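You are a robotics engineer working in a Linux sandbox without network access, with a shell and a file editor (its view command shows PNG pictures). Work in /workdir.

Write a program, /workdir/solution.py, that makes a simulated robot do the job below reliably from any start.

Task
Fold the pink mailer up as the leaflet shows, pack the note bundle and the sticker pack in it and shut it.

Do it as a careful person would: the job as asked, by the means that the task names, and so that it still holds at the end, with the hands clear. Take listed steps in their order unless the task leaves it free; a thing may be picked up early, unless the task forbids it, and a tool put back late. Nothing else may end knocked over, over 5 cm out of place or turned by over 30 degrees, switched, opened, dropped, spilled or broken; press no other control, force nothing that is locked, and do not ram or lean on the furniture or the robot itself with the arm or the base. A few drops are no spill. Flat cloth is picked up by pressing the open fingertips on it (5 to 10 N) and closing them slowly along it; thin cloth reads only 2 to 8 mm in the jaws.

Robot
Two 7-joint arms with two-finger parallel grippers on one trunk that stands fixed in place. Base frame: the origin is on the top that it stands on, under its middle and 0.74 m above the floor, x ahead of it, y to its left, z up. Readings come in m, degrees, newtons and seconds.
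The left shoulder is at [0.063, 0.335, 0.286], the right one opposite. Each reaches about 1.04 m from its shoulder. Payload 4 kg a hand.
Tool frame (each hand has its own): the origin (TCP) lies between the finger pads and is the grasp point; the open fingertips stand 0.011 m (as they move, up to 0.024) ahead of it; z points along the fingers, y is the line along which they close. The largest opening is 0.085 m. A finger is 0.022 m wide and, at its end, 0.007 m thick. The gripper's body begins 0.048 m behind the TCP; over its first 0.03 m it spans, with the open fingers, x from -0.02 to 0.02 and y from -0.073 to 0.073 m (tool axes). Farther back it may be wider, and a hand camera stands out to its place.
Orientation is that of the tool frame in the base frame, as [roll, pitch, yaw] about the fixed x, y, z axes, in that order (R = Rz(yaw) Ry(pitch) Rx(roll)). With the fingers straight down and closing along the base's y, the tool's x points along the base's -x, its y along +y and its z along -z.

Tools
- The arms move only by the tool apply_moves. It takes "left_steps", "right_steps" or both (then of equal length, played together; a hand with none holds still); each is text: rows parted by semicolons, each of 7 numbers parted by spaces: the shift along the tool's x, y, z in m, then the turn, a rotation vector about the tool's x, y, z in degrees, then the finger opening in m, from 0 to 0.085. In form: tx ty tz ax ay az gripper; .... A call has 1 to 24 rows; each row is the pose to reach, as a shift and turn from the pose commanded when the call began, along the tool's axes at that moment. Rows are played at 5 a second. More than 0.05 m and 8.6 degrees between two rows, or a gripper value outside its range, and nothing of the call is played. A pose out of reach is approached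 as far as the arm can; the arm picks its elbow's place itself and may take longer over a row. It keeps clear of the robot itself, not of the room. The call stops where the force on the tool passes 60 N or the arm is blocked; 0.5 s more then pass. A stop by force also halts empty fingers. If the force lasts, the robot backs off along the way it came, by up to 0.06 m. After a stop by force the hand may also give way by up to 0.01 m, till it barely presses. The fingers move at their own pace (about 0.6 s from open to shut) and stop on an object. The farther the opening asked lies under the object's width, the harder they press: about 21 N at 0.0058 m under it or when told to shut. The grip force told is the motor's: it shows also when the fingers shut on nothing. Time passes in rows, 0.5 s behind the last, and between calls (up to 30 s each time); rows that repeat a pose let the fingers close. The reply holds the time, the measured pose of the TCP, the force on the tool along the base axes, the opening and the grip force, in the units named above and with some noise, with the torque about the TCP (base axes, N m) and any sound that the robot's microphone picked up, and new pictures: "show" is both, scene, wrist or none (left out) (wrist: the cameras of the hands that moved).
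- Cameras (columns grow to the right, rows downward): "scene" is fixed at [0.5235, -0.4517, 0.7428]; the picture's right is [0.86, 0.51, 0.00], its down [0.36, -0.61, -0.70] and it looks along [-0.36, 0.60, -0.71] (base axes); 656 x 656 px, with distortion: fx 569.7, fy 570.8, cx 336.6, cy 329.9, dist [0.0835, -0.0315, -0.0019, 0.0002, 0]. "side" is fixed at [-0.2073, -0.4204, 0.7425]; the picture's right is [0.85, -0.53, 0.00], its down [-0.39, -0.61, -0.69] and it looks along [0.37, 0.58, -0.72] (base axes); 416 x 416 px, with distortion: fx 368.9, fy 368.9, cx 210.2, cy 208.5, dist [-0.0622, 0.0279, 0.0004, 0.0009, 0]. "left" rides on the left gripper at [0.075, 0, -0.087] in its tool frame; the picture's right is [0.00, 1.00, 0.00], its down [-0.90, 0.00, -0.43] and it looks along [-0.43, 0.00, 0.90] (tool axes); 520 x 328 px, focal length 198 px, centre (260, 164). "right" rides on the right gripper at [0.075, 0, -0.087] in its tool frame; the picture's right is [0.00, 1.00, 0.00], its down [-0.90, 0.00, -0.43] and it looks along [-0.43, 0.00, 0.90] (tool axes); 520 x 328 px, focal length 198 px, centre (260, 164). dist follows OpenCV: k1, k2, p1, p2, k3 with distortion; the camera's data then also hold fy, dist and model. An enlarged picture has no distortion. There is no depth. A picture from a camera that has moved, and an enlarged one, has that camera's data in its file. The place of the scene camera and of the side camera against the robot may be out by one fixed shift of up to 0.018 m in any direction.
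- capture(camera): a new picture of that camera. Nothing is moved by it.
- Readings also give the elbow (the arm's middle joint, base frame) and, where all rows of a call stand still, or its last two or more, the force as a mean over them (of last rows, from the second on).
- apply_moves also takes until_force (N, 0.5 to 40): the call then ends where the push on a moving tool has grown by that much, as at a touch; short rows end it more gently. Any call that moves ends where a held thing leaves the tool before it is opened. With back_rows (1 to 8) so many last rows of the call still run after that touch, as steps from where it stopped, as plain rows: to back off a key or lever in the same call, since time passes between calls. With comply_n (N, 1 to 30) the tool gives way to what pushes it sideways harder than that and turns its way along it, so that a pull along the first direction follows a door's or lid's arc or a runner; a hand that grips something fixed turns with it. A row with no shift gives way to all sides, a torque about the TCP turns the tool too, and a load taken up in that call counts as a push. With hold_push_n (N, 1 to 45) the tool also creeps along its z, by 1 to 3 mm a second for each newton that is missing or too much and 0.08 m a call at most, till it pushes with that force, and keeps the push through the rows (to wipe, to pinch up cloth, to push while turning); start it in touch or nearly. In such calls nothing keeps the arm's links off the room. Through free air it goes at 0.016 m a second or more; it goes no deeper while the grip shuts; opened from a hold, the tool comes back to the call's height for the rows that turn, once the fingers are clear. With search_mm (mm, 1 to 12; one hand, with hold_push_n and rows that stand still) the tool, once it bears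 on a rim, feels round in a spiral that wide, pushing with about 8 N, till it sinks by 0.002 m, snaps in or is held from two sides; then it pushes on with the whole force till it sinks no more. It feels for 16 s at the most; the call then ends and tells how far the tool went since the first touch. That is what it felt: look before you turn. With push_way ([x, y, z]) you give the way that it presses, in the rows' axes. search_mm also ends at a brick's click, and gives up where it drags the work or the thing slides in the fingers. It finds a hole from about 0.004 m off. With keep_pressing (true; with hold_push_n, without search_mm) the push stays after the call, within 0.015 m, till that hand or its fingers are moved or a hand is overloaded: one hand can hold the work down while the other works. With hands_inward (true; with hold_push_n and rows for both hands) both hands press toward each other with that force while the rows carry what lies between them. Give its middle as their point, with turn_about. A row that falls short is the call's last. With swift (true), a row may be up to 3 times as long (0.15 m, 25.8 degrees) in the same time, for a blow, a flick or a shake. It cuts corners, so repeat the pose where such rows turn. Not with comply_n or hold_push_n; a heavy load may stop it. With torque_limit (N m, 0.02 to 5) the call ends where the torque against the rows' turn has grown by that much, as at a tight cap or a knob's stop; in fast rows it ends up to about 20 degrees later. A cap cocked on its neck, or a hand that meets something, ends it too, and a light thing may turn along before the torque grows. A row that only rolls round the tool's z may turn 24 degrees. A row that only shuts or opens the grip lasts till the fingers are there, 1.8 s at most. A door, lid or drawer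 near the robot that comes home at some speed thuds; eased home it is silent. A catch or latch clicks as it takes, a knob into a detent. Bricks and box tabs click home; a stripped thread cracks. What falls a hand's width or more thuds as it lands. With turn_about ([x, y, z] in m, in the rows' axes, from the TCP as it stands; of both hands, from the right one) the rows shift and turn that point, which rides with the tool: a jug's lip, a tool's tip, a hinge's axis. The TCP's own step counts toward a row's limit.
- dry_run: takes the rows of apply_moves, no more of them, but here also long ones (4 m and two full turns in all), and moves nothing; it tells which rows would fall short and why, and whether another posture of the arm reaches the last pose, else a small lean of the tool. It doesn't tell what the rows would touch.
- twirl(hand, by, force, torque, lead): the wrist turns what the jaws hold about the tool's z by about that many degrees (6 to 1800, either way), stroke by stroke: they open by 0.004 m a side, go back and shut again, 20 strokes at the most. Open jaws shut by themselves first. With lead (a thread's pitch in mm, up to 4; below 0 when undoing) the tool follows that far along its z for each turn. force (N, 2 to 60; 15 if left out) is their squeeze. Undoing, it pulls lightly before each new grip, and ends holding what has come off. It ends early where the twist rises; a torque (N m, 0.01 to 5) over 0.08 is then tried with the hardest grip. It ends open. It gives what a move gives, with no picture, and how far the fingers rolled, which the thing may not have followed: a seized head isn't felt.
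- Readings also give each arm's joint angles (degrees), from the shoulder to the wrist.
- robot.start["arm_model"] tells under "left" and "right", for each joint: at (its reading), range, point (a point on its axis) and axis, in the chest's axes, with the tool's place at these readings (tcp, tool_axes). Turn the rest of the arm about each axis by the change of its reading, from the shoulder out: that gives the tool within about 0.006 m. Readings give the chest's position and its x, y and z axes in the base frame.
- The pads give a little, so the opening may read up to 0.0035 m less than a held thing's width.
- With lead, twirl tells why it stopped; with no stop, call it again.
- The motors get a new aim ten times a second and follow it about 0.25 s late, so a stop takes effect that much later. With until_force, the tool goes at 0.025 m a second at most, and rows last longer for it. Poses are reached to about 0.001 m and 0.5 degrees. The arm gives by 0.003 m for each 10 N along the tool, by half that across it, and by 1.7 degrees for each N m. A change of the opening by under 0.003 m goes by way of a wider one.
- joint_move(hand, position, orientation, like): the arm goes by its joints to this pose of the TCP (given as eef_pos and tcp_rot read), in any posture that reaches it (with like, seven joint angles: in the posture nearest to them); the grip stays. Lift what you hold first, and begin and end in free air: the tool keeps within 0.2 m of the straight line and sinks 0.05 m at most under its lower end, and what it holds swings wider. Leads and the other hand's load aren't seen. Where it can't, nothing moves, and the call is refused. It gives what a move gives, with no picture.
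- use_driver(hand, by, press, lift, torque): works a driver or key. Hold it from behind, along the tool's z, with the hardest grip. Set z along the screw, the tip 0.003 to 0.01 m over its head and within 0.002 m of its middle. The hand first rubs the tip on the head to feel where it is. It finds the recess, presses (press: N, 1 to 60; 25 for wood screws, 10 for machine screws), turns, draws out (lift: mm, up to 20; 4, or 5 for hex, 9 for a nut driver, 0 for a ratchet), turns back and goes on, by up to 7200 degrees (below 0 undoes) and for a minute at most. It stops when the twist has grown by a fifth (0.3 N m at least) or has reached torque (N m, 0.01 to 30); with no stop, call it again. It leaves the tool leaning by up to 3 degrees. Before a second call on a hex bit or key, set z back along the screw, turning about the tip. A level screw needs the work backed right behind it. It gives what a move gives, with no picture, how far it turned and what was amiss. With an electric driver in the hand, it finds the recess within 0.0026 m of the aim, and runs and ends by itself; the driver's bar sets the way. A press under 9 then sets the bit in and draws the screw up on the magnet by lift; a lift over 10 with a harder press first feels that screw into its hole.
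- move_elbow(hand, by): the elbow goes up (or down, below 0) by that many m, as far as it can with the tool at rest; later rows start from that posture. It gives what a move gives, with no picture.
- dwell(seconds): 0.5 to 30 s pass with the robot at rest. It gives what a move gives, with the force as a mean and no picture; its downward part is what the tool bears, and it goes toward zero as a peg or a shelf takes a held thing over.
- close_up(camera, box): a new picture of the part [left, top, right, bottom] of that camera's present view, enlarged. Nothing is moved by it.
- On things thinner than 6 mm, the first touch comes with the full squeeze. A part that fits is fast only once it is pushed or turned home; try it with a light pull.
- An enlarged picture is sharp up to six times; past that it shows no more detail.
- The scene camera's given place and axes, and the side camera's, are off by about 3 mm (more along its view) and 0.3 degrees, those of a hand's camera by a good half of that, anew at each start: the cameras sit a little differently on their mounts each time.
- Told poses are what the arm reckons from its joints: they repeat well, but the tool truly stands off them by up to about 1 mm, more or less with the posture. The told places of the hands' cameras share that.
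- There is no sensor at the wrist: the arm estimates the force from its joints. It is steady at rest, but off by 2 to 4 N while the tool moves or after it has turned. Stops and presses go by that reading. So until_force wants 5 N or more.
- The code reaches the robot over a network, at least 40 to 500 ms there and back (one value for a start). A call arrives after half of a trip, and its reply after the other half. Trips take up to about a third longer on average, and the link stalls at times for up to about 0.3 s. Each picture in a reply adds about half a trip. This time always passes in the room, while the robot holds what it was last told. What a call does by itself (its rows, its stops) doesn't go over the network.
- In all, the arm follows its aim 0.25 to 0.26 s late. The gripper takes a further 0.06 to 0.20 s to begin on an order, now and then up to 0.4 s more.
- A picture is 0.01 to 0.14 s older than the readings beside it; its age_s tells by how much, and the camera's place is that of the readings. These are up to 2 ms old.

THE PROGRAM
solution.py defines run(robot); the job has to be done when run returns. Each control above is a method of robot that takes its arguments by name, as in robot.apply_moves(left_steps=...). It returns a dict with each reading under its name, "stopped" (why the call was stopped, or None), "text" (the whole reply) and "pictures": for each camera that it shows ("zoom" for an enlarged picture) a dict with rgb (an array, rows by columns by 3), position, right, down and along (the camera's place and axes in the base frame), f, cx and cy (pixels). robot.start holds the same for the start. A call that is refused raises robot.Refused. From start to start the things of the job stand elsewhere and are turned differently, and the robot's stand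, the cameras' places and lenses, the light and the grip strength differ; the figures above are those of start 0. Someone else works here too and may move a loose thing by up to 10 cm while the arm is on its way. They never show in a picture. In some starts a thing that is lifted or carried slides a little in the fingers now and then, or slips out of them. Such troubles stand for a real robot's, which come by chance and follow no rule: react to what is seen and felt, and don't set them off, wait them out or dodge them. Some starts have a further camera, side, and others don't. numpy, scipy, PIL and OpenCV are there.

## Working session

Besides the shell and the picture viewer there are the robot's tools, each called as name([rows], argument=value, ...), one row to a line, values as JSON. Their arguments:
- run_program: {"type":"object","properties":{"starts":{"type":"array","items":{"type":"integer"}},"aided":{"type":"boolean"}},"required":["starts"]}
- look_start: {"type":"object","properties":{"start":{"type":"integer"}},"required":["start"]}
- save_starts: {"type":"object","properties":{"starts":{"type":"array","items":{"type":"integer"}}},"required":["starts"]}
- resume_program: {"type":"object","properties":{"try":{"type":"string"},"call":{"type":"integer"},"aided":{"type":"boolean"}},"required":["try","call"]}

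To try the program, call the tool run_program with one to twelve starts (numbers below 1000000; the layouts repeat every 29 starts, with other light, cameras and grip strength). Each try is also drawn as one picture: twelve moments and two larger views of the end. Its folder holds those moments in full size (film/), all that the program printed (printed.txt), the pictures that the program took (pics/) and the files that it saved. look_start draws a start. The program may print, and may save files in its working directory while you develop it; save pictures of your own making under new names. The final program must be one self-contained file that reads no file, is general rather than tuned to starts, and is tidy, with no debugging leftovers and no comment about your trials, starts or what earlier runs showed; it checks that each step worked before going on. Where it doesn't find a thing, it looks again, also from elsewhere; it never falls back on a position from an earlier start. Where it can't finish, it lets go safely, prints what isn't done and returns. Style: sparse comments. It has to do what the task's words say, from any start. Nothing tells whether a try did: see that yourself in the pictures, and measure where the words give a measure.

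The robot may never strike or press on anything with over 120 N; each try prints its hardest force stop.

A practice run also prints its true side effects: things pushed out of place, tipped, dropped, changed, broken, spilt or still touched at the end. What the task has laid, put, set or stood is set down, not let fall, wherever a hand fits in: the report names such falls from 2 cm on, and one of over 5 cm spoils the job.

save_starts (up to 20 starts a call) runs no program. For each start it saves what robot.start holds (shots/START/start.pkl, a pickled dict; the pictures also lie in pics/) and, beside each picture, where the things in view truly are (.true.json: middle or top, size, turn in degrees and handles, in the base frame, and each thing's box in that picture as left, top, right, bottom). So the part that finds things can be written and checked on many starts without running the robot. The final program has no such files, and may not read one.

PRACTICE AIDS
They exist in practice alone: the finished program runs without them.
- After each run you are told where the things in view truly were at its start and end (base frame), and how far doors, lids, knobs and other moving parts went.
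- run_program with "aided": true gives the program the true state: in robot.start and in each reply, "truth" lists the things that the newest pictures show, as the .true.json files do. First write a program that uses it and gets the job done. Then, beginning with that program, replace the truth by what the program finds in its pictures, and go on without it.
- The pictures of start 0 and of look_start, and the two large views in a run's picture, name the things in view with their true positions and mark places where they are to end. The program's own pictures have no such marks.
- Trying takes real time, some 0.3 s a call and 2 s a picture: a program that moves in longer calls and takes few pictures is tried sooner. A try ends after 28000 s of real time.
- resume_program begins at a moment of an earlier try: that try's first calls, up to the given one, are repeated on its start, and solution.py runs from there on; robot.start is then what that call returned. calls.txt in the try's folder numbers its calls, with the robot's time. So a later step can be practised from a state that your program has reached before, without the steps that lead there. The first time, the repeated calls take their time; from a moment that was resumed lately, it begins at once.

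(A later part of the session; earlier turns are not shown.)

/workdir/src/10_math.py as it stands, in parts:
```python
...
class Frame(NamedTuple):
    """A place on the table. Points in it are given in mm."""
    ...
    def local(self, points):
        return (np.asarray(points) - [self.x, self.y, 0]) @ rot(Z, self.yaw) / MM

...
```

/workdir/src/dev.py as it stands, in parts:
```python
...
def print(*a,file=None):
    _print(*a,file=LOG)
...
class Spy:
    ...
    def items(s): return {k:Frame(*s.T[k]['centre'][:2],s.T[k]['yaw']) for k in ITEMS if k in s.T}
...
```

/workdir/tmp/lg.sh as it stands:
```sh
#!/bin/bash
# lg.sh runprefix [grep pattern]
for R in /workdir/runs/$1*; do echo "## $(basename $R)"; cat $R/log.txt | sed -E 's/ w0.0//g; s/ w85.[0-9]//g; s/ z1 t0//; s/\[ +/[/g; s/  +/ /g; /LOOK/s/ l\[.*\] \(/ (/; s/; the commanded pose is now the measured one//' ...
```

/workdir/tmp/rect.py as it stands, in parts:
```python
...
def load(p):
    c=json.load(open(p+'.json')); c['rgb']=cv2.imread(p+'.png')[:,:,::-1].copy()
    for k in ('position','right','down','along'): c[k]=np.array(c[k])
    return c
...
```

```bash
cd /workdir && cat src/50_sight.py
```

```text
# ---------------------------------------------------------------- seeing

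CELL = 3
GRID = np.stack(np.meshgrid(np.arange(-150, 510, CELL), np.arange(-600, 600, CELL), [0], indexing='ij'), -1)[:, :, 0] * MM
FRINGE = {'pink': 0.55, 'white': 0.4, 'blue': 0.0, 'ochre': 0.0}
MOUNT_DOUBT = {'left': (1.7, 0.17), 'right': (1.7, 0.17), 'scene': (10, 0.35)}


def sample(image, pixels):
    if not pixels.size:
        return np.zeros(pixels.shape[:-1])
    pixels = np.clip(pixels, -9, 9999).astype(np.float32)
    return cv2.remap(image.astype(np.float32), pixels.reshape(len(pixels), -1, 2), None, cv2.INTER_LINEAR).reshape(pixels.shape[:-1])


def remounted(position, axes, mount):
    return position + axes @ mount[:3] * MM, axes @ cv2.Rodrigues(np.radians(mount[3:]))[0]


def balanced(rgb):
    """A picture's channels without the warm or cool cast that the green table shows nearby; highlights have none."""
    r, g, b = cv2.split(cv2.GaussianBlur(rgb, (0, 0), 0.6) + 8)
    warmth = np.log(r / b)
    table = ((r * b < 0.8 * g * g) & (np.abs(warmth) < 0.35) & (g > 50)).astype(np.float32)
    total, weight = (cv2.GaussianBlur(image, (0, 0), 30) + 0.1 * image.mean() for image in (warmth * table, table))
    cast = np.exp(total / (weight + 1e-4) * np.clip((263 - g) / 200, 0, 0.45))
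    return r / cast, g, b * cast


class View:
    """A picture sorted into colours, with the parts that the robot hides left out."""

    def __init__(self, camera, picture, body, mount):
        self.camera = camera
        self.shape = picture['rgb'].shape[:2]
        self.focal = np.array([picture['f'], picture.get('fy', picture['f'])])
        self.centre = np.array([picture['cx'], picture['cy']]) - 0.5
        self.told = np.array(picture['position']), np.array([picture[axis] for axis in ('right', 'down', 'along')]).T
        self.seat(mount)
        rgb = picture['rgb'].astype(np.float32)
        if picture.get('dist') is not None:
            lens = np.vstack([np.c_[np.diag(self.focal), self.centre], Z])
            maps = cv2.initUndistortRectifyMap(lens, np.array(picture['dist']), None, lens, self.shape[::-1], cv2.CV_32FC1)
            rgb = cv2.remap(rgb, *maps, cv2.INTER_LINEAR, borderMode=cv2.BORDER_REPLICATE)
        r, g, b = balanced(rgb)
        red, blue = np.log(r / g), np.log(b / g)
        green = (red < -0.07) & (blue < -0.06)
        pink = (red > np.interp(r, (150, 245), (0.15, 0.02))) & (blue > -0.06 - 0.2 * red) & (r > g + 4 + 8 * (r < 80))
        self.clear = ~self._behind(body) | green & (red < -0.12) & (g > 75) | pink & (red > 0.18) & (r > 120)
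        self.colours = {
            'green': green, 'pink': pink, 'ground': green | pink, 'card': np.select([pink, g < 36, green], [1, 0, -1], -0.4),
            'table': green & (g > 50),
            'white': (np.abs(red) < 0.1) & (np.abs(blue) < 0.13) & (g > 85) & ~green,
            'blue': (blue > 0.1) & (red < -0.03), 'ochre': (red > 0) & (blue < -0.13)}
        self.glare = (np.minimum(r, b) > 185) & (blue > -0.03) & (red < 0.03)
        self.contrast = {'pink': r - g, 'blue': b - np.maximum(r, g), 'white': np.minimum(r, g) - 2 * np.abs(r - g),
                         'ochre': 100 * (red - blue)}

    def shows(self, colour):
        """Where this colour would be seen; the sticker pack's film may glare."""
        return self.clear & ~self.glare if colour == 'blue' else self.clear

    def seat(self, mount):
        self.position, self.axes = remounted(*self.told, mount)

    def hide(self, faces):
        if faces:
            self.clear = self.clear & (self.silhouette(faces) == 0)

    def _behind(self, balls):
        height, width = self.shape
        pixels = np.stack(np.meshgrid(np.arange(1.5, width, 4), np.arange(1.5, height, 4)), -1)
        rays = np.dstack([(pixels - self.centre) / self.focal, np.ones(pixels.shape[:2])])
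        to = (balls[:, :3] - self.position) @ self.axes
        squared = (to ** 2).sum(1) - (balls[:, 3] + 0.004) ** 2
        hit = rays @ to[squared > 0].T > np.sqrt(squared[squared > 0]) * np.linalg.norm(rays, axis=2, keepdims=True)
        palm = (pixels[..., 1] > 0.9 * height) & (self.camera in HANDS)
        return cv2.resize((hit.any(2) | palm).astype(np.float32), (width, height)) > 0.1

    def project(self, points, mount=np.zeros(6)):
        """The points' pixels, and how many pixels a mm spans there (0 behind the camera)."""
        position, axes = remounted(self.position, self.axes, mount)
        local = (points - position) @ axes
        depth = np.maximum(local[..., 2:], 0.015)
        return local[..., :2] / depth * self.focal + self.centre, (self.focal[0] * MM / depth * (depth > 0.015))[..., 0]

    def silhouette(self, faces):
        mask = np.zeros(self.shape, np.uint8)
        pixels, scale = self.project(np.vstack(faces))
        cuts = np.cumsum([len(face) for face in faces[:-1]])
        for corners, ahead in zip(np.split(np.round(pixels * 8).astype(np.int32), cuts), np.split(scale > 0, cuts)):
            if ahead.sum() > 2:
                cv2.fillPoly(mask, [corners[ahead]], 1, shift=3)
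        return mask

    def outline(self, faces, colour):
        """The numbers of those of the faces' points that show on their outline, and the outward normals there."""
        pixels, scale = self.project(np.vstack(faces))
        ahead, behind = (self.project(np.vstack([np.roll(face, step, 0) for face in faces]))[0] for step in (1, -1))
        normals = (ahead - behind)[:, ::-1] * (1, -1)
        normals /= np.linalg.norm(normals, axis=1, keepdims=True) + 1e-9
        mask = self.silhouette(faces)
        way = sample(mask, pixels - 2.5 * normals) - sample(mask, pixels + 2.5 * normals)
        shown = np.minimum(sample(self.shows(colour), pixels - 2.5 * normals), sample(self.clear, pixels + 6 * normals)) > 0.5
        numbers = np.flatnonzero((np.abs(way) > 0.8) & (scale > 0) & shown)
        return numbers, (normals * np.sign(way)[:, None])[numbers]

    def edges(self, faces, colour, reach):
        """Those points of the outline that have the colour's edge within reach (mm), their normals and that edge."""
        numbers, normals = self.outline(faces, colour)
        points = np.vstack(faces)[numbers]
        pixels, scale = self.project(points)
        fringe = FRINGE[colour] * (1 + scale * (points[:, 2] < 0.005))[:, None] * normals
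        along = np.linspace(-1, 1, 41)
        line = pixels[:, None] + normals[:, None] * ((1.5 + reach * scale)[:, None] * along)[..., None]

        def at(image, shift):
            return sample(image, line + (fringe + shift * normals)[:, None])

        drop = at(self.contrast[colour], -1) - at(self.contrast[colour], 1)
        ends = np.minimum(at(self.colours[colour], -2.5), at(self.clear & ~self.colours[colour], 2.5)) > 0.5
        peak = (drop >= np.roll(drop, 1, 1)) & (drop >= np.roll(drop, -1, 1)) & (np.abs(along) < 1) & (drop > 10)
        merit = ends * peak * drop * (1 - 0.6 * along ** 2)
        found = np.flatnonzero(merit.max(1) > 0)
        return numbers[found], normals[found], line[found, merit[found].argmax(1)]


def fit(views, model, guess, doubt, mount_doubt=0.3):
    """Move a model, which gives faces by colour, onto the colours' edges; gives its values and how far each camera seems off."""
    size = len(guess)
    start = np.r_[guess, np.zeros(6 * len(MOUNT_DOUBT))]
    doubt = np.r_[doubt, mount_doubt * np.repeat(list(MOUNT_DOUBT.values()), 3)]

    def unpack(x):
        values = start + x * doubt
        return values[:size], dict(zip(MOUNT_DOUBT, values[size:].reshape(-1, 6)))

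    def errors(x):
        values, mounts = unpack(x)
        points, result = {colour: np.vstack(faces) for colour, faces in model(values).items()}, []
        for view, colour, found, normals, targets in edges:
            pixels, scale = view.project(points[colour][found], mounts[view.camera])
            result.append(((pixels - targets) * normals).sum(1) / np.hypot(0.6, scale))
        return np.concatenate(result)

    x = np.zeros(len(start))
    for reach in (14, 10, 7, 4, 3, 2):
        edges = [(view, colour, *view.edges(faces, colour, reach)) for colour, faces in model(unpack(x)[0]).items() for view in views]
        error = errors(x)
        slopes = np.array([errors(x + 0.002 * step) - error for step in np.eye(len(x))]).T / 0.002
        change = np.zeros(len(x))
        for _ in range(4):
            weighted = slopes.T / (reach ** 2 / 4 + (error + slopes @ change) ** 2)
            change = -np.linalg.solve(weighted @ slopes + np.eye(len(x)), weighted @ error + x)
        x += change
    return unpack(x)


def from_above(views, colour, height, unseen=0.0):
    """How much of a colour the views show over each cell of the table at this height (mm), and where they show anything."""
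    total, weight = np.zeros((2, *GRID.shape[:2]))
    for view in views:
        pixels, scale = view.project(GRID + Z * height * MM)
        total += scale ** 2 * sample(view.colours[colour] * view.shows(colour), pixels)
        weight += scale ** 2 * sample(view.shows(colour), pixels)
    return ((total + 0.005 * unseen) / (weight + 0.005)).astype(np.float32), weight > 0.02


def cells(points):
    index = np.round((points[:, :2] - GRID[0, 0, :2]) / (CELL * MM)).astype(int)
    return tuple(np.clip(index, 0, np.array(GRID.shape[:2]) - 1).T)


def around(place, radius):
    return np.linalg.norm(GRID[..., :2] - place[:2], axis=2) < radius


def scan(views, pattern, yaws, bonus=0, unseen=0.0):
    """The place where a pattern, a list of colours with their points, fits best, and how well (up to 1)."""
    layers = [[(from_above(views, colour, points[levels == level, 2].mean(), unseen)[0], points[levels == level], len(points))
               for level in np.unique(levels)] for colour, points in pattern for levels in [points[:, 2] // 12]]

    def agreement(image, points, count):
        offsets = np.round(points @ rot(Z, yaw).T / CELL).astype(int)[:, :2]
        half = np.abs(offsets).max(0)
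        kernel = np.zeros(2 * half + 1, np.float32)
        np.add.at(kernel, tuple((offsets + half).T), 1 / count)
        return cv2.filter2D(image, -1, kernel, borderType=cv2.BORDER_CONSTANT)

    places = []
    for yaw in yaws:
        parts = [sum(agreement(*layer) for layer in part) for part in layers]
        merit = (np.mean(parts, 0) + np.min(parts, 0)) / 2 + bonus
        places.append((merit.max(), Frame(*GRID[np.unravel_index(merit.argmax(), merit.shape)][:2], yaw)))
    return max(places)


def patch(x0, x1, y0, y1):
    return np.array(list(product(np.linspace(x0, x1, 7), np.linspace(y0, y1, 7), [ITEM_HEIGHT])))


def item_model(name, place):
    if name == 'note bundle':
        return {'white': block_faces(ITEMS[name], place), 'ochre': block_faces(BAND, place)[:3]}
    return {'blue': block_faces(ITEMS[name], place)}


def item_pattern(name):
    x, y = np.array(ITEMS[name]) / 2
    rim = ('ground', np.vstack([patch(-x, x, s * (y + 5), s * (y + 12)) for s in (1, -1)]
                               + [patch(s * (x + 5), s * (x + 12), -y, y) for s in (1, -1)]))
    if name == 'note bundle':
        return [*(('white', patch(s * 17, s * 40, -21, 21)) for s in (1, -1)), ('ochre', patch(-9, 9, -21, 21)), rim]
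    return [*(('blue', patch(s * 12, s * 28, -20, 20)) for s in (1, -1)), rim]


def find_item(views, name, likely=None):
    """The item's place, or None; less evidence will do near its likely place."""
    merit, rough = scan(views, item_pattern(name), range(0, 180, 10), 0.15 * around(likely, 0.04) if likely else 0, 0.4)
    fits = [Frame(*fit(views, lambda values: item_model(name, Frame(*values)), rough.within(0, 0, turn), (0.008, 0.008, 15))[0])
            for turn in (0, 45, 90, 135)]
    share, place = max((support(views, item_model(name, place)) - (place.offset(rough, 0) / 40) ** 2, place) for place in fits)
    return place if merit + 0.4 * share > 0.92 else None


def may_lie_at(views, name, place):
    """Whether the views show hardly any table or card at this place, as far as they show it at all."""
    top = cells(place.at(np.vstack([points for _, points in item_pattern(name)[:-1]])))
    ground, shown = (layer[top].sum() for layer in from_above(views, 'ground', ITEM_HEIGHT))
    return ground < 0.3 * (shown + 30)


def cover(views, frame, angles, colour='card'):
    """The area (square mm, summed over the views) of a colour within this mailer's outline."""
    faces, total = card_faces(frame, angles), 0.0
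    for view in views:
        span = max(np.linalg.norm(view.position - frame.at((0, 0, 0))), 0.15) / MM / view.focal[0]
        total += span ** 2 * view.colours[colour][(view.silhouette(faces) > 0) & view.clear].sum()
    return total


def support(views, model):
    """The share of a model's outlines that lies on the edges of their colours."""
    found, sought = np.sum([(len(view.edges(faces, colour, 1.5)[0]), len(view.outline(faces, colour)[0]))
                            for colour, faces in model.items() for view in views], 0)
    return found / (sought + 10)


def mailer_model(frame, angles):
    return {'pink': card_faces(frame, angles)}


def fit_mailer(views, frame, angles, doubts, mount_doubt=0.3):
    def unpack(values):
        return Frame(*values[:3]), {**angles, **dict(zip(doubts, values[3:]))}

    values, mounts = fit(views, lambda values: mailer_model(*unpack(values)), [*frame, *(angles.get(name, 0) for name in doubts)],
                         [0.02, 0.02, 8, *doubts.values()], mount_doubt)
    return (*unpack(values), mounts)


def settle(views, frame, angles, doubts):
    """Fit the mailer, try the doubtful creases all through their range, and fit it again."""
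    frame = fit_mailer(views, frame, angles, doubts)[0]
    angles, guess = dict(angles), angles
    for name in 2 * [name for name in PANELS if doubts.get(name, 0) > 10]:
        def merit(angle):
            return cover(views, frame, {**angles, name: angle}) - 25 * min(abs(angle - guess.get(name, 0)), 25)

        angles[name] = max([guess.get(name, 0), *range(-48 if name == 'lid' else 0, 105, 8)], key=merit)
    frame, angles, _ = fit_mailer(views, frame, angles, doubts)
    return cover(views, frame, angles), frame, angles


def find_mailer(views, angles, yaws, bonus=0):
    return scan(views, [('card', card_balls(TABLE, angles)[:, :3] / MM)], yaws, bonus)[1]


def calibrate(views, frame):
    """How each camera truly sits on its mount, from where the views show the flat blank."""
    mounts = {camera: np.zeros(6) for camera in MOUNT_DOUBT}
    fixed = [view for view in views if view.camera == 'scene']
    shift = (frame.at((0, 0, 0)) - find_mailer(fixed, {}, [frame.yaw]).at((0, 0, 0))) / MM
    if np.linalg.norm(shift) < 60:
        mounts['scene'][:2] = (shift @ fixed[0].axes)[:2]
    for view in fixed:
        view.seat(mounts['scene'])
    return {camera: mounts[camera] + mount for camera, mount in fit_mailer(views, frame, {}, {}, 1)[2].items()}


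class Tracker:
    """Where the mailer and the items are, and how far each crease is folded."""

    def __init__(self):
        self.mounts = {camera: np.zeros(6) for camera in MOUNT_DOUBT}
        self.frame = None
        self.angles = {}
        self.before = {}
        self.locked = set()
        self.items = {}
        self.handled = None
        self.packed = {}
        self.bare = None
        self.clutter = None

    def angle(self, name):
        return self.angles.get(name, 0.0)

    def gape(self):
        return 180 - self.angle('back') - self.angle('lid')

    def flap_edge(self):
        return on_panel(placements(self.angles)['flap'], (0, 272.5))

    def missing(self):
        return [name for name in ITEMS if name not in self.items and name not in self.packed]

    def expect(self, angles):
        """Note where some creases should now stand; the next look weighs that against where they stood before."""
        self.before = {**{name: self.angle(name) for name in angles}, **self.before}
        self.angles.update(angles)

    def lock(self, angles):
        self.angles.update(angles)
        self.locked.update(angles)

    def bareness(self, name, spot):
        x, y = np.array(ITEMS[name]) / 2 + (3, 14)
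        return self.bare[cells(spot.at(patch(-x, x, -y, y)))].mean()

    def discover(self, views):
        """Find the flat blank, set the cameras by it and map the table."""
        near = [view for view in views if view.camera != 'scene']
        frame = fit_mailer(near, find_mailer(near, {}, range(-180, 180, 5)), {}, {}, 1)[0]
        if support(near, mailer_model(frame, {})) < 0.58:
            return False
        self.frame, self.mounts = frame, calibrate(views, frame)
        for view in views:
            view.seat(self.mounts[view.camera])
        self.track(views)
        self._map_table(views)
        return True

    def _map_table(self, views):
        """Note where the table is bare; where it is not, beyond either arm, other things may stand."""
        bare = (from_above(views, 'ground', 0)[0] > 0.6).astype(np.uint8)
        for balls, radius in [(card_balls(self.frame, {}), 3)] + [(item_balls(*item), 11) for item in self.items.items()]:
            for row, column in zip(*cells(balls)):
                cv2.circle(bare, (int(column), int(row)), radius, 1, -1)
        bare = cv2.medianBlur(bare, 3)
        self.bare = cv2.erode(bare, np.ones((7, 7)))
        taken = GRID[::6, ::6][(self.bare.any(0) & (cv2.dilate(bare, np.ones((7, 7))) == 0))[::6, ::6]]
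        self.clutter = balls_at(taken[(np.abs(taken[:, 1]) > 0.41) & (np.abs(taken[:, 0] - 0.12) < 0.18)] + Z * 0.07, 0.02)

    def track(self, views, glimpse=False):
        """Bring the mailer and the items up to date; tells whether the mailer was seen.

        In a glimpse past the hands, a thing counts as gone only if bare table shows where it lay.
        """
        seen = self._track_mailer(views, glimpse)
        self._track_items([copy(view) for view in views], glimpse)
        self.handled = None
        return seen

    def _track_mailer(self, views, glimpse):
        def settled(places):
            fits = [settle(views, place, angles, doubts) for place, angles in zip(places, states)]
            return best_of((area - 800 * rank, frame, angles) for rank, (area, frame, angles) in enumerate(fits))

        doubts = {name: 20 if name in self.before else 3 for name in self.angles if name not in self.locked}
        states = [self.angles] + [{**self.angles, **self.before}] * bool(self.before)
        best = settled([self.frame] * 2)
        if support(views, mailer_model(*best[1:])) < 0.72:
            yaws = self.frame.yaw + np.linspace(-1, 1, 45) * (70 if self.locked else 130)
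            best = best_of([best, settled([find_mailer(views, angles, yaws, around(self.frame, 0.22)) for angles in states])])
        _, frame, angles = best
        bared = cover(views, self.frame, angles, 'table') - cover(views, frame, angles, 'table')
        if support(views, mailer_model(frame, angles)) < 0.45 or glimpse and frame.offset(self.frame) > 8 and bared < 300:
            return False
        self.frame, self.angles, self.before = frame, angles, {}
        return True

    def _track_items(self, views, glimpse):
        tall = [face[face[:, 2] > 0.019] for face in card_faces(self.frame, self.angles)]
        for view in views:
            view.hide([face for face in tall if len(face) > 2])
        for name in ITEMS.keys() - self.packed:
            place = self.items.pop(name, None)
            stays = place and may_lie_at(views, name, place)
            if name == self.handled or not stays:
                place = find_item(views, name, place) or (place if glimpse and stays else None)
            if place and self.locked and (np.abs(self.frame.local(item_balls(name, place)[:, :3])) < (78, 52, 20)).all():
                self.packed[name] = Frame(*self.frame.local((*place[:2], 0))[:2], place.yaw - self.frame.yaw)
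            elif place:
                self.items[name] = place
```

```bash
cd /workdir && W=260 tmp/lg.sh 077_start93 . | head -30; cat tmp/fake.py; cat tmp/t6.py; cat tmp/vd.py | head -40
```

```text
## 077_start93
== find the flat mailer t0
 >> 2 joint_move left 0 J3 -43->-3 
 >> 3 joint_move right 0 J3 -25->-10 
 >> 8 joint_move right 0 J3 -13->-13 
8 SEE (279 23 69) [-1. 1.1 0. ] 0.99 n[-1 1 0] s[-4 1 0]
== move the note bundle out of the way t18
 >> 13 move_elbow left 0.018 J3 -28->-16 
 >> 14 joint_move right 0 J3 26->4 
14 SEE (279 23 69) [-0.8 -0.2 -0.1] 0.97 n[-1 0 0] s[-4 1 0]
19 gripped t44 l[-279 -20 4] F[0 0 1] w48.7 r[-511 -185 260] F[-1 5 -1] (279 23 69.0) 
21 carried t48 l[-303 -54 32] F[1 1 -1] w48.7 r[-511 -185 260] F[0 5 -1] (279 23 69.0) 
22 down t50 l[-305 -54 4] F[0 -2 3] w48.7 r[-511 -185 260] F[0 5 -1] (279 23 69.0) 
25 SEE (279 23 69) [-1. 0.9 -0. ] 0.99 n[0 -2 0] s[-4 1 0]
== move the sticker pack out of the way t58
Stuck no hand has room to move the sticker pack
28 end t58 l[119 45 209] F[-2 -1 -2] r[-162 -63 210] F[0 3 0] (279 23 68.9) 
# kinematic stand-in for the robot, to check planning code offline
import glob,os,sys,pickle,json,time
os.chdir('/workdir/tmp')
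for f in sorted(glob.glob('/workdir/src/[0-8]*.py')): exec(compile(open(f).read(),f,'exec'))
def things(n):
    T={}
    for f in glob.glob(f'/workdir/shots/{n}/pics/*.true.json'):
        for t in json.load(open(f))['things']: T[t['name']]=t
    return T
class Fake:
    class Refused(Exception): pass
    def __init__(s,n):
        s.start=pickle.load(open(f'/workdir/shots/{n}/start.pkl','rb')); s.t=0; s.pose=Arms(s).aim; s.reset()
    def reset(s): s.m=dict(margin=99,j7=0,fix=1,hands=1,sprawl=0,low=1)
    def apply_moves(s,**kw):
        rows={}
        for h in HANDS:
            if h+'_steps' in kw:
                p,R,_=s.pose[h]; A=np.array([[float(v) for v in r.split()] for r in kw[h+'_steps'].split(';')]); assert len(A)<=24
                rows[h]=[Pose(p+R@a[:3],R@Rotation.from_rotvec(a[3:6],degrees=True).as_matrix(),a[6]) for a in A]
        for i in range(len(A)):
            for h in rows:
                assert rows_between(s.pose[h],rows[h][i],0.048)<1.04
                s.pose[h]=q=rows[h][i]; _,r,m=posture(h,q); M=s.m
                M['margin']=min(M['margin'],m); M['fix']=min(M['fix'],gap(hand_balls(q),FIXTURES)); M['sprawl']=max(M['sprawl'],sprawl([q]))
                if s.t>8: M['j7']=max(M['j7'],abs(r))
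            s.m['hands']=min(s.m['hands'],gap(arm_balls('left',s.pose['left']),arm_balls('right',s.pose['right'])))
        s.t+=len(A)*0.2+0.7
        r=dict(stopped=None,text='',time_s=s.t)
        for h in HANDS:
            q=s.pose[h]; r.update({h+'_eef_pos':q.p,h+'_tcp_rot':Rotation.from_matrix(q.R).as_euler('xyz',degrees=True),h+'_width':q.width,h+'_wrist_force':[0,0,0],h+'_joint angles':[0]*6+[posture(h,q)[1]]})
        s.last=r; return r
    def dwell(s,seconds): return s.last
    def report(s,tag):
        M=s.m; o='%s t%.0f m%.0f j%.0f f%.0f h%.0f s%.0f |'%(tag,s.t,M['margin'],M['j7'],M['fix']*1e3,M['hands']*1e3,M['sprawl']*1e3); s.reset(); return o
def det(h,path):
    o=[]
    for p in path:
        e,r,m=posture(h,p); w=p.p-WRIST*p.R[:,2]; fore=unit(w-e); o.append((np.degrees(np.arccos(fore@unit(e-SHOULDER[h]))),np.degrees(np.arccos(fore@p.R[:,2])),abs(r),gap(hand_balls(p),FIXTURES)*1e3))
    o=np.array(o); return 'bend<%.0f flex %.0f..%.0f roll<%.0f room %.0f'%(o[:,0].max(),o[:,1].min(),o[:,1].max(),o[:,2].max(),o[:,3].min())
exec(open('/workdir/tmp/vd.py').read())
o=[]; rng=np.random.default_rng(1)
RK={0:-408,1:-508,3:508,8:508,9:-408,10:-458,11:408,12:-508,13:408,14:-408,15:-458,16:408,17:-508,18:-408,19:-458,20:-408,21:-408,22:-508,23:-458,24:-508,25:-508,26:-408,27:-508,28:-508}
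def rackgap(n,pose):
    b=hand_balls(pose.opened(pose.width/MM+22)); s=np.sign(RK[n]); d=np.c_[np.maximum(0,np.abs(b[:,0]-0.15)-0.125),np.maximum(0,abs(RK[n])*MM-s*b[:,1]),np.maximum(0,b[:,2]-0.083)]
    return (np.linalg.norm(d,axis=1)-b[:,3]).min()*1e3
ERECT={'front':90,'back':90,'lid':-31,'flap':20,**side_wall(1),**side_wall(-1)}
for run in sys.argv[2:]:
    R=[rec(f) for f in sorted(glob.glob(f'/workdir/runs/{run}/look*.pkl'))[:2]]; n=int(run.split('t')[-1])%29
    j=Job(Fake(n)); j.check=lambda *a:0; j.travel(REST,0.2); V=views_of(R[0])+views_of(R[1]); j.discover(V); print(n,len(j.clutter),end=' ')
    pickle.dump((j.frame,j.items,j.bare,j.clutter),open(f'disc{n}.pkl','wb'))
    im=np.dstack([j.bare*255]*3).astype(np.uint8)
    for r,c in zip(*cells(j.clutter)): cv2.circle(im,(int(c),int(r)),1,(0,160,255),-1)
    for k in j.items:
        for r,c in zip(*cells(item_balls(k,j.items[k]))): cv2.circle(im,(int(c),int(r)),3,(0,0,255),-1)
    r,c=cells(np.array([[0.025,RK[n]*MM],[0.275,RK[n]*MM]])); cv2.line(im,(int(c[0]),int(r[0])),(int(c[1]),int(r[1])),(255,0,0),2)
    o.append(im[::-1,::-1])
while len(o)%4: o.append(o[0]*0)
cv2.imwrite(sys.argv[1],cv2.resize(np.vstack([np.hstack(o[i:i+4]) for i in range(0,len(o),4)]),None,fx=.7,fy=.7,interpolation=cv2.INTER_AREA))
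# dataset helpers for offline vision
exec(open('/workdir/tmp/fake.py').read())
np.set_printoptions(precision=2,suppress=True,linewidth=200)
def rec(f):
    r=pickle.load(open(f,'rb'))
    for c in r['pics'].values(): c['rgb']=cv2.imdecode(c['rgb'],1)
    r['hands']={h:Pose(*v) for h,v in r['hands'].items()}; return r
def recs(run): return [rec(f) for f in sorted(glob.glob(f'/workdir/runs/{run}/look*.pkl'))]
RUNS=sorted({f.split('/')[-2] for f in glob.glob('/workdir/runs/*/look001.pkl')})
def shot(n):
    r=Fake(n); T=things(n); F=lambda t:(*t['centre'][:2],t['yaw'])
    return dict(pics={k:v for k,v in r.start['pictures'].items() if k!='side'},hands=r.pose,tframe=F(T['pink mailer']),tangles={},titems={k:F(T[k]) for k in ITEMS if k in T})
def short(k): return k if isinstance(k,str) else ''.join(w[0] for w in k[0].split())+'-+'[k[1]>0]
def views_of(r,mounts=None):
    body=np.vstack([FIXTURES]+[arm_balls(h,r['hands'][h]) for h in HANDS])
    return [View(c,p,body,(mounts or {}).get(c,np.zeros(6))) for c,p in r['pics'].items()]
def err(f,t,sym=360):
    t=Frame(*t); return np.r_[t.local((f.x,f.y,0))[:2],(f.yaw-t.yaw+sym/2)%sym-sym/2]
def draw(r,v,faces,size=640,colour='pink',reach=3):
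    p=r['pics'][v.camera]; im=p['rgb']
    if 'dist' in p: im=cv2.undistort(im,np.vstack([np.c_[np.diag(v.focal),v.centre],Z]),np.array(p['dist']))
    im=im[:,:,::-1].copy(); im[~v.clear]=im[~v.clear]*0.7+np.array([60,20,0])
    px,sc=v.project(np.vstack(faces)); q=px[sc>0].clip(0,v.shape[::-1]); c=(q.min(0)+q.max(0))/2; k=size/((q.max(0)-q.min(0)).max()+30)
    out=cv2.warpAffine(im,np.c_[np.eye(2)*k,size/2-k*c],(size,size),flags=cv2.INTER_CUBIC)
    f,n,t=v.edges(faces,colour,reach); T=lambda a:tuple(np.round((a-c)*k+size/2).astype(int).tolist())
    for a in px[sc>0]: cv2.circle(out,T(a),1,(255,0,0),-1)
    for a in t: cv2.circle(out,T(a),1,(0,255,255),-1)
    return out
def calib(R):
    V=views_of(R[0])+views_of(R[1]); H=[v for v in V if v.camera!='scene']; m,f=find_mailer(H,{},range(-180,180,5)); f=fit_mailer(H,f,{},{},1)[0]; return calibrate(V,f)
```

```bash
cd /workdir && W=260 tmp/lg.sh 077_start103 . | tail -28; ls runs/077_start93 runs/077_start93/film | head -40
```

```text
== pack the sticker pack t536
 >> 239 joint_move right 0 J3 34->14 
239 SEE (223 -3 89) [1.9 0.4 0.4] 0.93 nin s[1 0 0]
244 gripped t553 l[-421 -22 12] F[-1 -2 1] w44.5 r[-515 -60 260] F[2 4 1] (223 -3 88.6) back=91 front=86 lid=-30
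 >> 247 move_elbow left 0.045 J3 -46->-12 
247 carried t560 l[-34 1 92] F[-3 -2 -2] w44.5 r[-515 -60 260] F[2 4 -1] (223 -3 88.6) back=91 front=86 lid=-30
 >> 248 ["stopped in row 16 (left hand): the force on the tool changed by as much as was asked; the commanded pose now lies on the row's line, as far along as the tool got"]
248 down t564 l[-33 2 22] F[1 -1 -1] w44.5 r[-516 -59 260] F[2 4 0] (223 -3 88.6) back=91 front=86 lid=-30
 >> 252 joint_move left 0 J3 16->6 
252 SEE (223 -3 89) [-0.6 -2.2 0.1] 0.91 nin sin
== lower the lid with its wings inside t574
256 SEE (223 -3 89) [-0.6 -2.3 0.2] 0.92 
260 astride t582 l[106 98 119] F[2 -1 1] w24.1 r[-106 98 118] F[4 3 -2] w24.1 (223 -3 88.7) lid=-30 flap=20
261 upright t586 l[106 45 128] F[2 0 -1] w2.0 r[-106 46 127] F[2 3 1] w2.0 (225 -3 89.0) lid=7 flap=20
262 lowered t590 l[76 -16 87] F[2 -2 1] w2.0 J3=-26 r[-77 -15 86] F[2 5 0] w2.0 J3=-24 (206 -3 89.0) w-=92 lid=45 w+=92 flap=10
266 top t600 l[78 -15 87] F[1 -2 3] w2.0 J3=-26 r[-24 27 136] F[2 3 1] w70.0 (205 -5 88.0 z2 t1) back=91 front=86 w-=88 lid=45 w+=91 flap=10
268 out t604 l[149 -44 123] F[2 -1 0] w27.9 J3=-26 r[-17 40 136] F[1 2 0] w70.0 (214 -6 97.6) back=91 w-=87 lid=39 w+=87 flap=11
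270 pressed t611 l[150 -42 123] F[2 -1 0] w27.9 J3=-26 r[-20 10 68] F[2 3 1] w70.4 (216 -7 97.7) back=91 front=86 w-=89 lid=87 w+=89 flap=11
272 SEE (216 -7 98) [-0.5 -0.8 -0. ] 0.95 *flap=10(11) *lid=72(70) 
== tuck in the flap t616
276 SEE (216 -7 98) [0.3 -0.4 -0.1] 0.93 
280 pinned t625 l[91 -1 57] F[4 -1 22] r[-10 -128 76] F[4 5 0] J3=-26 (216 -7 97.6) back=91 front=86 w-=88 lid=70 w+=89 flap=11
283 creased t634 l[90 -1 57] F[6 0 38] r[-10 -58 62] F[3 3 0] J3=-25 (216 -7 97.7) back=91 front=86 w-=88 lid=50 w+=89 flap=111
285 SEE (217 -8 98) [-0.3 -1.1 -0.1] 0.93 *flap=61(63) *lid=52(50) 
291 shut t654 l[90 -1 57] F[3 -2 35] r[-25 -53 60] F[1 16 23] w58.8 (220 -9 99.1) front=86 w-=89 lid=82 w+=88 flap=95
293 SEE (225 -8 102) [-1. -0.9 0.1] 0.96 *flap=88(95) *lid=83(82) 
DONE
296 end t658 l[144 -87 210] F[1 1 -1] w84.7 r[-151 -22 210] F[3 4 1] w84.7 (225 -8 102.4) w-=89 lid=82 w+=88 flap=95
runs/077_start93:
calls.txt
film
film.png
log.txt
look003.pkl
look008.pkl
look014.pkl
look025.pkl
pics
printed.txt
solution.py

runs/077_start93/film:
00_0s.png
01_6s.png
02_11s.png
03_18s.png
04_20s.png
05_32s.png
06_37s.png
07_38s.png
08_44s.png
09_58s.png
10_59s.png
11_60s.png
```

```bash
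cd /workdir/tmp && cat > t11.py <<'E'
exec(open('/workdir/tmp/vd.py').read())
for run in sorted(glob.glob('/workdir/runs/'+sys.argv[1]+'*')):
    o=[]
    for f in sorted(glob.glob(run+'/look*.pkl')):
        r=pickle.load(open(f,'rb'))
        if 'T' not in r: continue
        if len(r['packed'])==2 or r['handled'] and len(r['packed'])==1:
            t=Frame(*r['tframe']); s=[]
            for k,v in r['titems'].items():
                q=t.local((*v[:2],0)); s.append('%s(%.0f %.0f %.0f z%.0f t%s)'%(k[0],q[0],q[1],(v[2]-t.yaw)%180,r['T'][k]['centre'][2]*1e3,r['T'][k].get('tilt')))
            o.append((r['call'],' '.join(s)))
    print(run.split('/')[-1],*[x for x in o[1:3]+o[-1:]])
E
python3 t11.py 077; cd ..; W=250 tmp/lg.sh 077_start103 . | tail -42 | head -15
```

```text
077_start100 (272, 'n(-33 4 91 z11 t0) s(35 5 89 z11 t0)') (276, 'n(-33 4 91 z11 t0) s(35 5 89 z11 t0)') (313, 'n(-33 1 90 z11 t0) s(36 -1 89 z11 t0)')
077_start101 (258, 'n(-35 4 90 z11 t0) s(32 5 89 z11 t0)') (262, 'n(-35 4 90 z11 t0) s(32 5 89 z11 t0)') (299, 'n(-36 11 90 z11 t0) s(33 23 89 z11 t0)')
077_start103 (252, 'n(36 3 90 z11 t0) s(-35 1 95 z11 t0)') (256, 'n(36 3 90 z11 t0) s(-35 1 95 z11 t0)') (293, 'n(35 -12 90 z11 t0) s(-37 -13 94 z11 t0)')
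077_start88 (226, 'n(35 5 91 z11 t0) s(-33 4 94 z11 t0)') (230, 'n(35 5 91 z11 t0) s(-33 4 94 z11 t0)') (267, 'n(35 -6 90 z11 t0) s(-33 1 93 z11 t0)')
077_start93
077_start95 (272, 'n(-37 1 92 z11 t0) s(31 4 90 z11 t0)') (276, 'n(-37 1 92 z11 t0) s(31 4 90 z11 t0)') (313, 'n(-36 2 86 z11 t0) s(32 -12 89 z11 t0)')
077_start96 (227, 'n(33 6 90 z11 t0) s(-34 4 92 z11 t0)') (231, 'n(33 6 90 z11 t0) s(-34 4 92 z11 t0)') (268, 'n(32 -6 89 z11 t0) s(-35 -12 90 z11 t0)')
077_start97 (226, 'n(39 4 91 z11 t0) s(-30 -2 93 z11 t0)') (230, 'n(39 4 91 z11 t0) s(-30 -2 93 z11 t0)') (267, 'n(38 6 91 z11 t0) s(-32 -1 92 z11 t0)')
077_start98 (261, 'n(36 6 90 z11 t0) s(-32 5 94 z11 t0)') (265, 'n(36 6 90 z11 t0) s(-32 5 94 z11 t0)') (302, 'n(36 -7 91 z11 t0) s(-32 -10 95 z11 t0)')
077_start99 (240, 'n(-36 5 92 z11 t0) s(34 2 90 z11 t0)') (244, 'n(-36 5 92 z11 t0) s(34 2 90 z11 t0)') (281, 'n(-36 6 91 z11 t0) s(34 5 90 z11 t0)')
209 roll t483 l[47 -5 3] F[7 2 37] r[-81 28 25] F[6 4 0] w16.7 J3=-23 (223 -3 88.8) back=91 front=86 i-=134 r-=33 lid=-30
 >> 210 ['stopped in row 4 (right hand): the held thing left the tool']
212 latch t489 l[47 -5 3] F[7 2 36] r[-83 28 14] F[3 3 38] w7.5 J3=-22 (223 -3 89.0) back=91 front=86 i-=106 r-=73 lid=-30
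 >> 214 ['heard: click, click']
214 latch t493 l[47 -5 3] F[5 2 36] r[-84 29 15] F[2 1 35] w6.8 J3=-22 (223 -3 88.8) back=91 front=86 lid=-30
217 SEE (223 -3 89) [-0.7 -0.9 -0.2] 0.96 *r-=55(88) 
== pack the note bundle t500
 >> 222 joint_move right 0 J3 15->15 
222 SEE (223 -3 89) [-0.5 0.8 -0.8] 0.91 n[-1 0 0] s[1 -1 -2]
227 gripped t517 l[405 -89 7] F[-2 2 2] w49.3 r[-315 -113 241] F[2 4 0] (223 -3 89.0) 
229 carried t522 l[33 4 92] F[-2 1 -1] w49.3 r[-315 -115 241] F[1 4 -1] (223 -3 88.6) back=91 front=86 lid=-30 flap=20
230 down t526 l[33 2 13] F[0 -1 5] w49.3 r[-314 -115 241] F[2 3 0] (223 -3 88.6) back=91 front=86 lid=-30
 >> 234 joint_move left 0 J3 32->5 
234 SEE (223 -3 89) [-0.7 -2.3 -0.1] 0.89 nin s[1 -1 -2]
== pack the sticker pack t536
```

View /workdir/runs/077_start103/film.png

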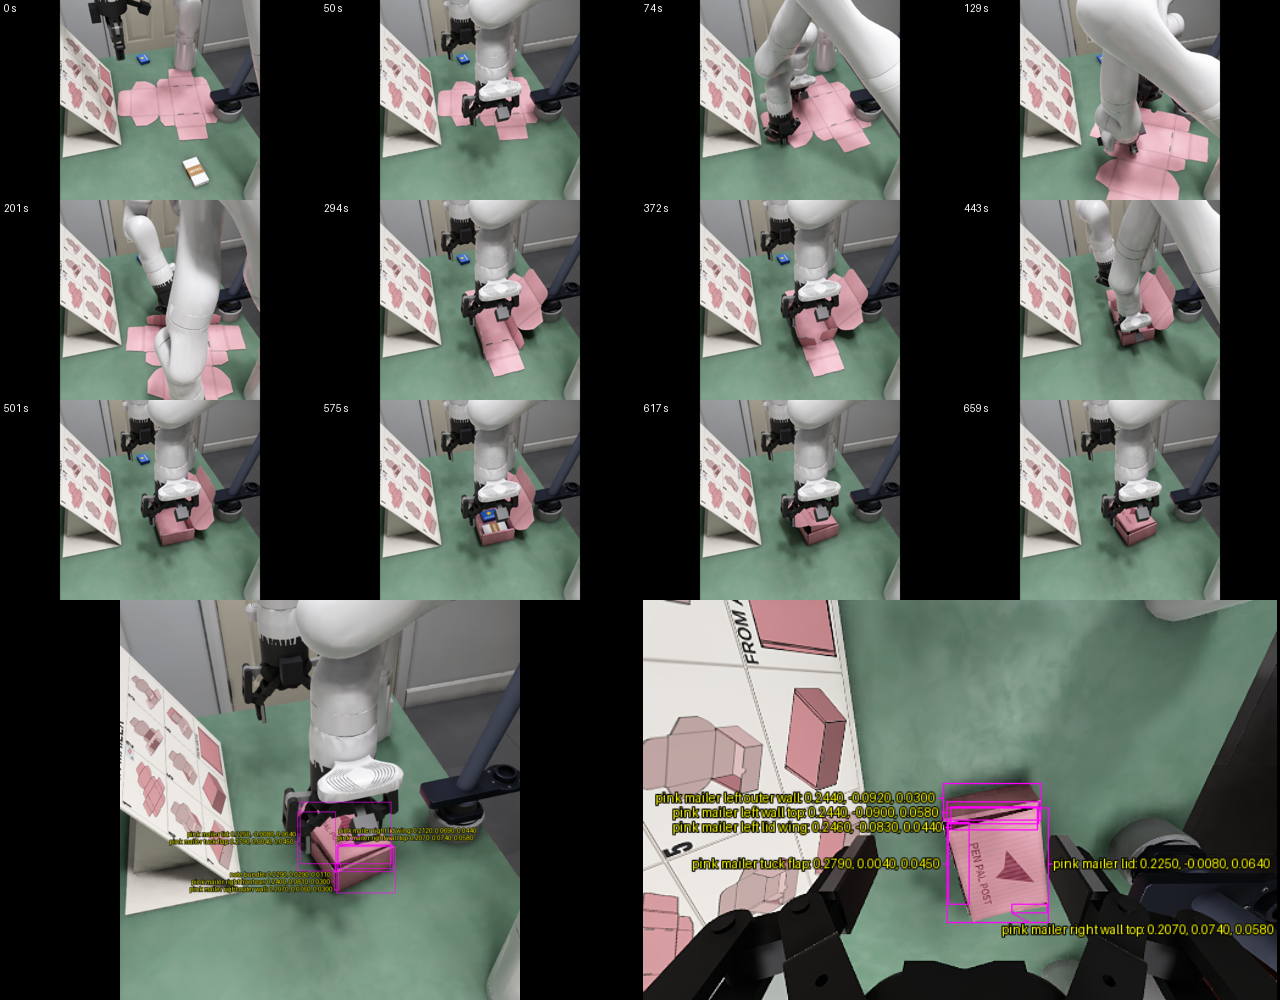

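```bash
cd /workdir/tmp && sed -i "s/print(run.split('\/')\[-1\],.*/print(run.split('t')[-1],*['%d %s |'%x for x in o[2:]])/; s/s.append('%s(%.0f %.0f %.0f z%.0f t%s)'%(k\[0\],q\[0\],q\[1\],.*/s.append('%s%.0f'%(k[0],q[1])+('*' if r['T'][k].get('tilt') else ''))/" t11.py && python3 t11.py 077; python3 t11.py 066; python3 t11.py 067; python3 t11.py 069;  cd ..; W=200 tmp/lg.sh 077 ' (top|out) ' | grep -v '##' | sed -E 's/ J3=-?[0-9]+//g' | cut -c1-170
```

```text
100 276 n4 s5 | 292 n1 s-0 | 296 n1 s-0 | 305 n0 s-0 | 313 n1 s-1 |
101 262 n4 s5 | 278 n12 s23 | 282 n12 s23 | 291 n11 s23 | 299 n11 s23 |
103 256 n3 s1 | 272 n-11 s-13 | 276 n-11 s-13 | 285 n-12 s-13 | 293 n-12 s-13 |
88 230 n5 s4 | 246 n-6 s0 | 250 n-6 s0 | 259 n-6 s0 | 267 n-6 s1 |
93
95 276 n1 s4 | 292 n2 s-12 | 296 n2 s-12 | 305 n2 s-12 | 313 n2 s-12 |
96 231 n6 s4 | 247 n-5 s-12 | 251 n-5 s-12 | 260 n-6 s-12 | 268 n-6 s-12 |
97 230 n4 s-2 | 246 n6 s-1 | 250 n6 s-1 | 259 n6 s-2 | 267 n6 s-1 |
98 265 n6 s5 | 281 n-7 s-10 | 285 n-6 s-10 | 294 n-7 s-11 | 302 n-7 s-10 |
99 244 n5 s2 | 260 n6 s5 | 264 n5 s5 | 273 n5 s5 | 281 n6 s5 |
75 213 n6 s3 | 229 n-9 s-13 | 233 n-8 s-12 | 242 n-9 s-12 | 250 n-8 s-12 |
78 220 n6 s3 | 236 n2 s0 | 240 n2 s0 | 249 n1 s0 | 257 n1 s-0 |
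79 229 n4 s3 | 245 n7 s-14 | 249 n7 s-14 | 253 n7 s-14 | 262 n6 s-14 | 270 n7 s-14 |
80 239 n4 s5 | 255 n-11 s-9 | 259 n-10 s-9 | 268 n-10 s-9 | 276 n-10 s-9 |
81 220 n6 s2 | 236 n-8 s-13 | 240 n-8 s-13 | 249 n-8 s-13 | 257 n-7 s-12 |
90 237 n4 s1 | 253 n-2 s-4 | 257 n-2 s-3 | 266 n-2 s-4 | 274 n-2 s-4 |
82 211 n2 s3 | 227 n9 s-11 | 231 n9 s-11 | 240 n9 s-11 | 248 n9 s-10 |
83 230 n5 s4 | 246 n0 s-15 | 250 n0 s-15 | 259 n-0 s-15 | 267 n0 s-15 |
84 218 n3 s4 | 234 n-3 s-10 | 238 n-3 s-10 | 247 n-3 s-10 | 255 n-3 s-10 |
85 242 n3 s1 | 258 n6 s-11 | 262 n6 s-12 | 271 n7 s-11 | 279 n6 s-11 |
86 212 n1 s0 | 228 n5 s0 | 232 n5 s0 | 241 n4 s0 | 249 n4 s0 |
87 214 n3 s3 | 230 n7 s-10 | 234 n7 s-9 | 243 n7 s-9 | 251 n7 s-9 |
85 213 n4 s4 | 229 n-9 s-13 | 233 n-10 s-13 | 242 n-10 s-12 | 251 n-10 s-14 |
88 280 n4 s4 | 296 n2 s-11 | 300 n2 s-11 | 309 n2 s-11 | 317 n2 s-12 |
89 233 n5 s3 | 249 n-3 s-15 | 253 n-4 s-14 | 262 n-4 s-15 | 270 n-4 s-14 |
91 225 n6 s6 | 242 n-10 s-9 | 246 n-11 s-10 | 255 n-11 s-10 | 263 n-10 s-10 |
92 209 n4 s-2 | 225 n2 s-22 | 229 n2 s-22 | 238 n3 s-22 | 246 n3 s-21 |
93
94 218 n4 s6 | 234 n6 s-9 | 238 n6 s-9 | 247 n5 s-9 | 255 n6 s-9 |
== move the note bundle out of the way t16
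While trying to move the note bundle out of the way: it has moved.
== move the note bundle out of the way t47
286 top t675 l[76 -17 85] F[1 2 -2] w1.9 r[-25 25 136] F[1 1 1] w70.3 (202 8 87.1 z2 t0) back=91 front=87 w-=88 lid=45 w+=92 flap=12
288 out t679 l[151 -35 123] F[1 0 -1] w28.1 r[-21 31 136] F[0 1 1] w70.3 (206 6 90.8) back=91 w-=88 lid=43 w+=88 flap=13
== move the note bundle out of the way t16
== move the sticker pack out of the way t50
272 top t574 l[77 -17 87] F[0 0 4] w2.0 r[-25 24 136] F[1 0 -1] w69.6 (199 4 88.6) back=91 front=88 w-=88 lid=45 w+=91 flap=11
274 out t578 l[149 -42 123] F[-1 1 0] w28.0 r[-21 34 136] F[0 -1 -1] w69.6 (206 4 95.6) back=91 w-=87 lid=41 w+=87 flap=11
== move the note bundle out of the way t12
266 top t600 l[78 -15 87] F[1 -2 3] w2.0 r[-24 27 136] F[2 3 1] w70.0 (205 -5 88.0 z2 t1) back=91 front=86 w-=88 lid=45 w+=91 flap=10
268 out t604 l[149 -44 123] F[2 -1 0] w27.9 r[-17 40 136] F[1 2 0] w70.0 (214 -6 97.6) back=91 w-=87 lid=39 w+=87 flap=11
== move the sticker pack out of the way t15
240 top t490 l[79 -14 86] F[1 -1 1] w2.0 r[-23 27 135] F[2 0 3] w70.0 (203 -3 87.7 z2 t1) back=90 front=88 w-=88 lid=47 w+=90 flap=9
242 out t493 l[150 -39 122] F[1 -1 -2] w27.9 r[-20 36 135] F[1 0 3] w70.0 (209 -3 94.5) back=90 w-=87 lid=43 w+=87 flap=9
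== move the note bundle out of the way t18
== move the sticker pack out of the way t58
== move the note bundle out of the way t17
== move the sticker pack out of the way t67
286 top t709 l[76 -19 86] F[0 0 2] w1.9 r[-26 24 137] F[2 3 1] w70.4 (198 1 87.7 z2 t1) back=91 front=88 w-=88 lid=45 w+=92 flap=11
288 out t713 l[151 -35 124] F[1 1 2] w28.2 r[-23 28 136] F[3 2 0] w70.4 (201 -1 90.3) back=91 w-=88 lid=44 w+=88 flap=11
== move the sticker pack out of the way t13
241 top t578 l[79 -17 86] F[-1 1 2] w2.0 r[-23 22 136] F[-2 0 0] w69.6 (198 -4 87.0 z2 t1) back=91 front=88 w-=88 lid=46 w+=90 flap=8
243 out t582 l[152 -39 123] F[-1 1 -1] w28.0 r[-21 23 137] F[-1 0 3] w70.0 (197 -4 90.4) back=91 w-=88 lid=45 w+=88 flap=10
== move the sticker pack out of the way t15
240 top t565 l[76 -17 86] F[2 -3 -2] w1.9 r[-25 26 135] F[4 3 0] w69.4 (204 4 89.7 z2 t0) back=90 front=86 w-=88 lid=46 w+=92 flap=12
242 out t568 l[152 -37 123] F[3 -1 -1] w28.2 r[-22 30 136] F[4 3 0] w69.4 (207 2 92.5) back=90 w-=88 lid=45 w+=88 flap=13
== move the note bundle out of the way t12
275 top t629 l[77 -18 87] F[0 1 -2] w2.0 r[-23 25 135] F[1 2 -2] w70.5 (202 -1 88.0) back=91 front=88 w-=88 lid=46 w+=91 flap=9
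277 out t633 l[151 -34 123] F[0 0 -2] w28.0 r[-23 25 136] F[1 2 -2] w70.5 (202 -0 89.4) back=91 w-=88 lid=45 w+=88 flap=8
== move the sticker pack out of the way t12
254 top t528 l[77 -17 86] F[0 0 0] w2.0 r[-23 25 136] F[0 0 1] w69.6 (203 0 87.4 z2 t0) back=91 front=86 w-=88 lid=45 w+=91 flap=11
256 out t532 l[151 -35 123] F[-1 0 -2] w28.1 r[-23 25 136] F[2 0 2] w69.6 (202 1 89.0) back=91 w-=88 lid=45 w+=88 flap=10
```

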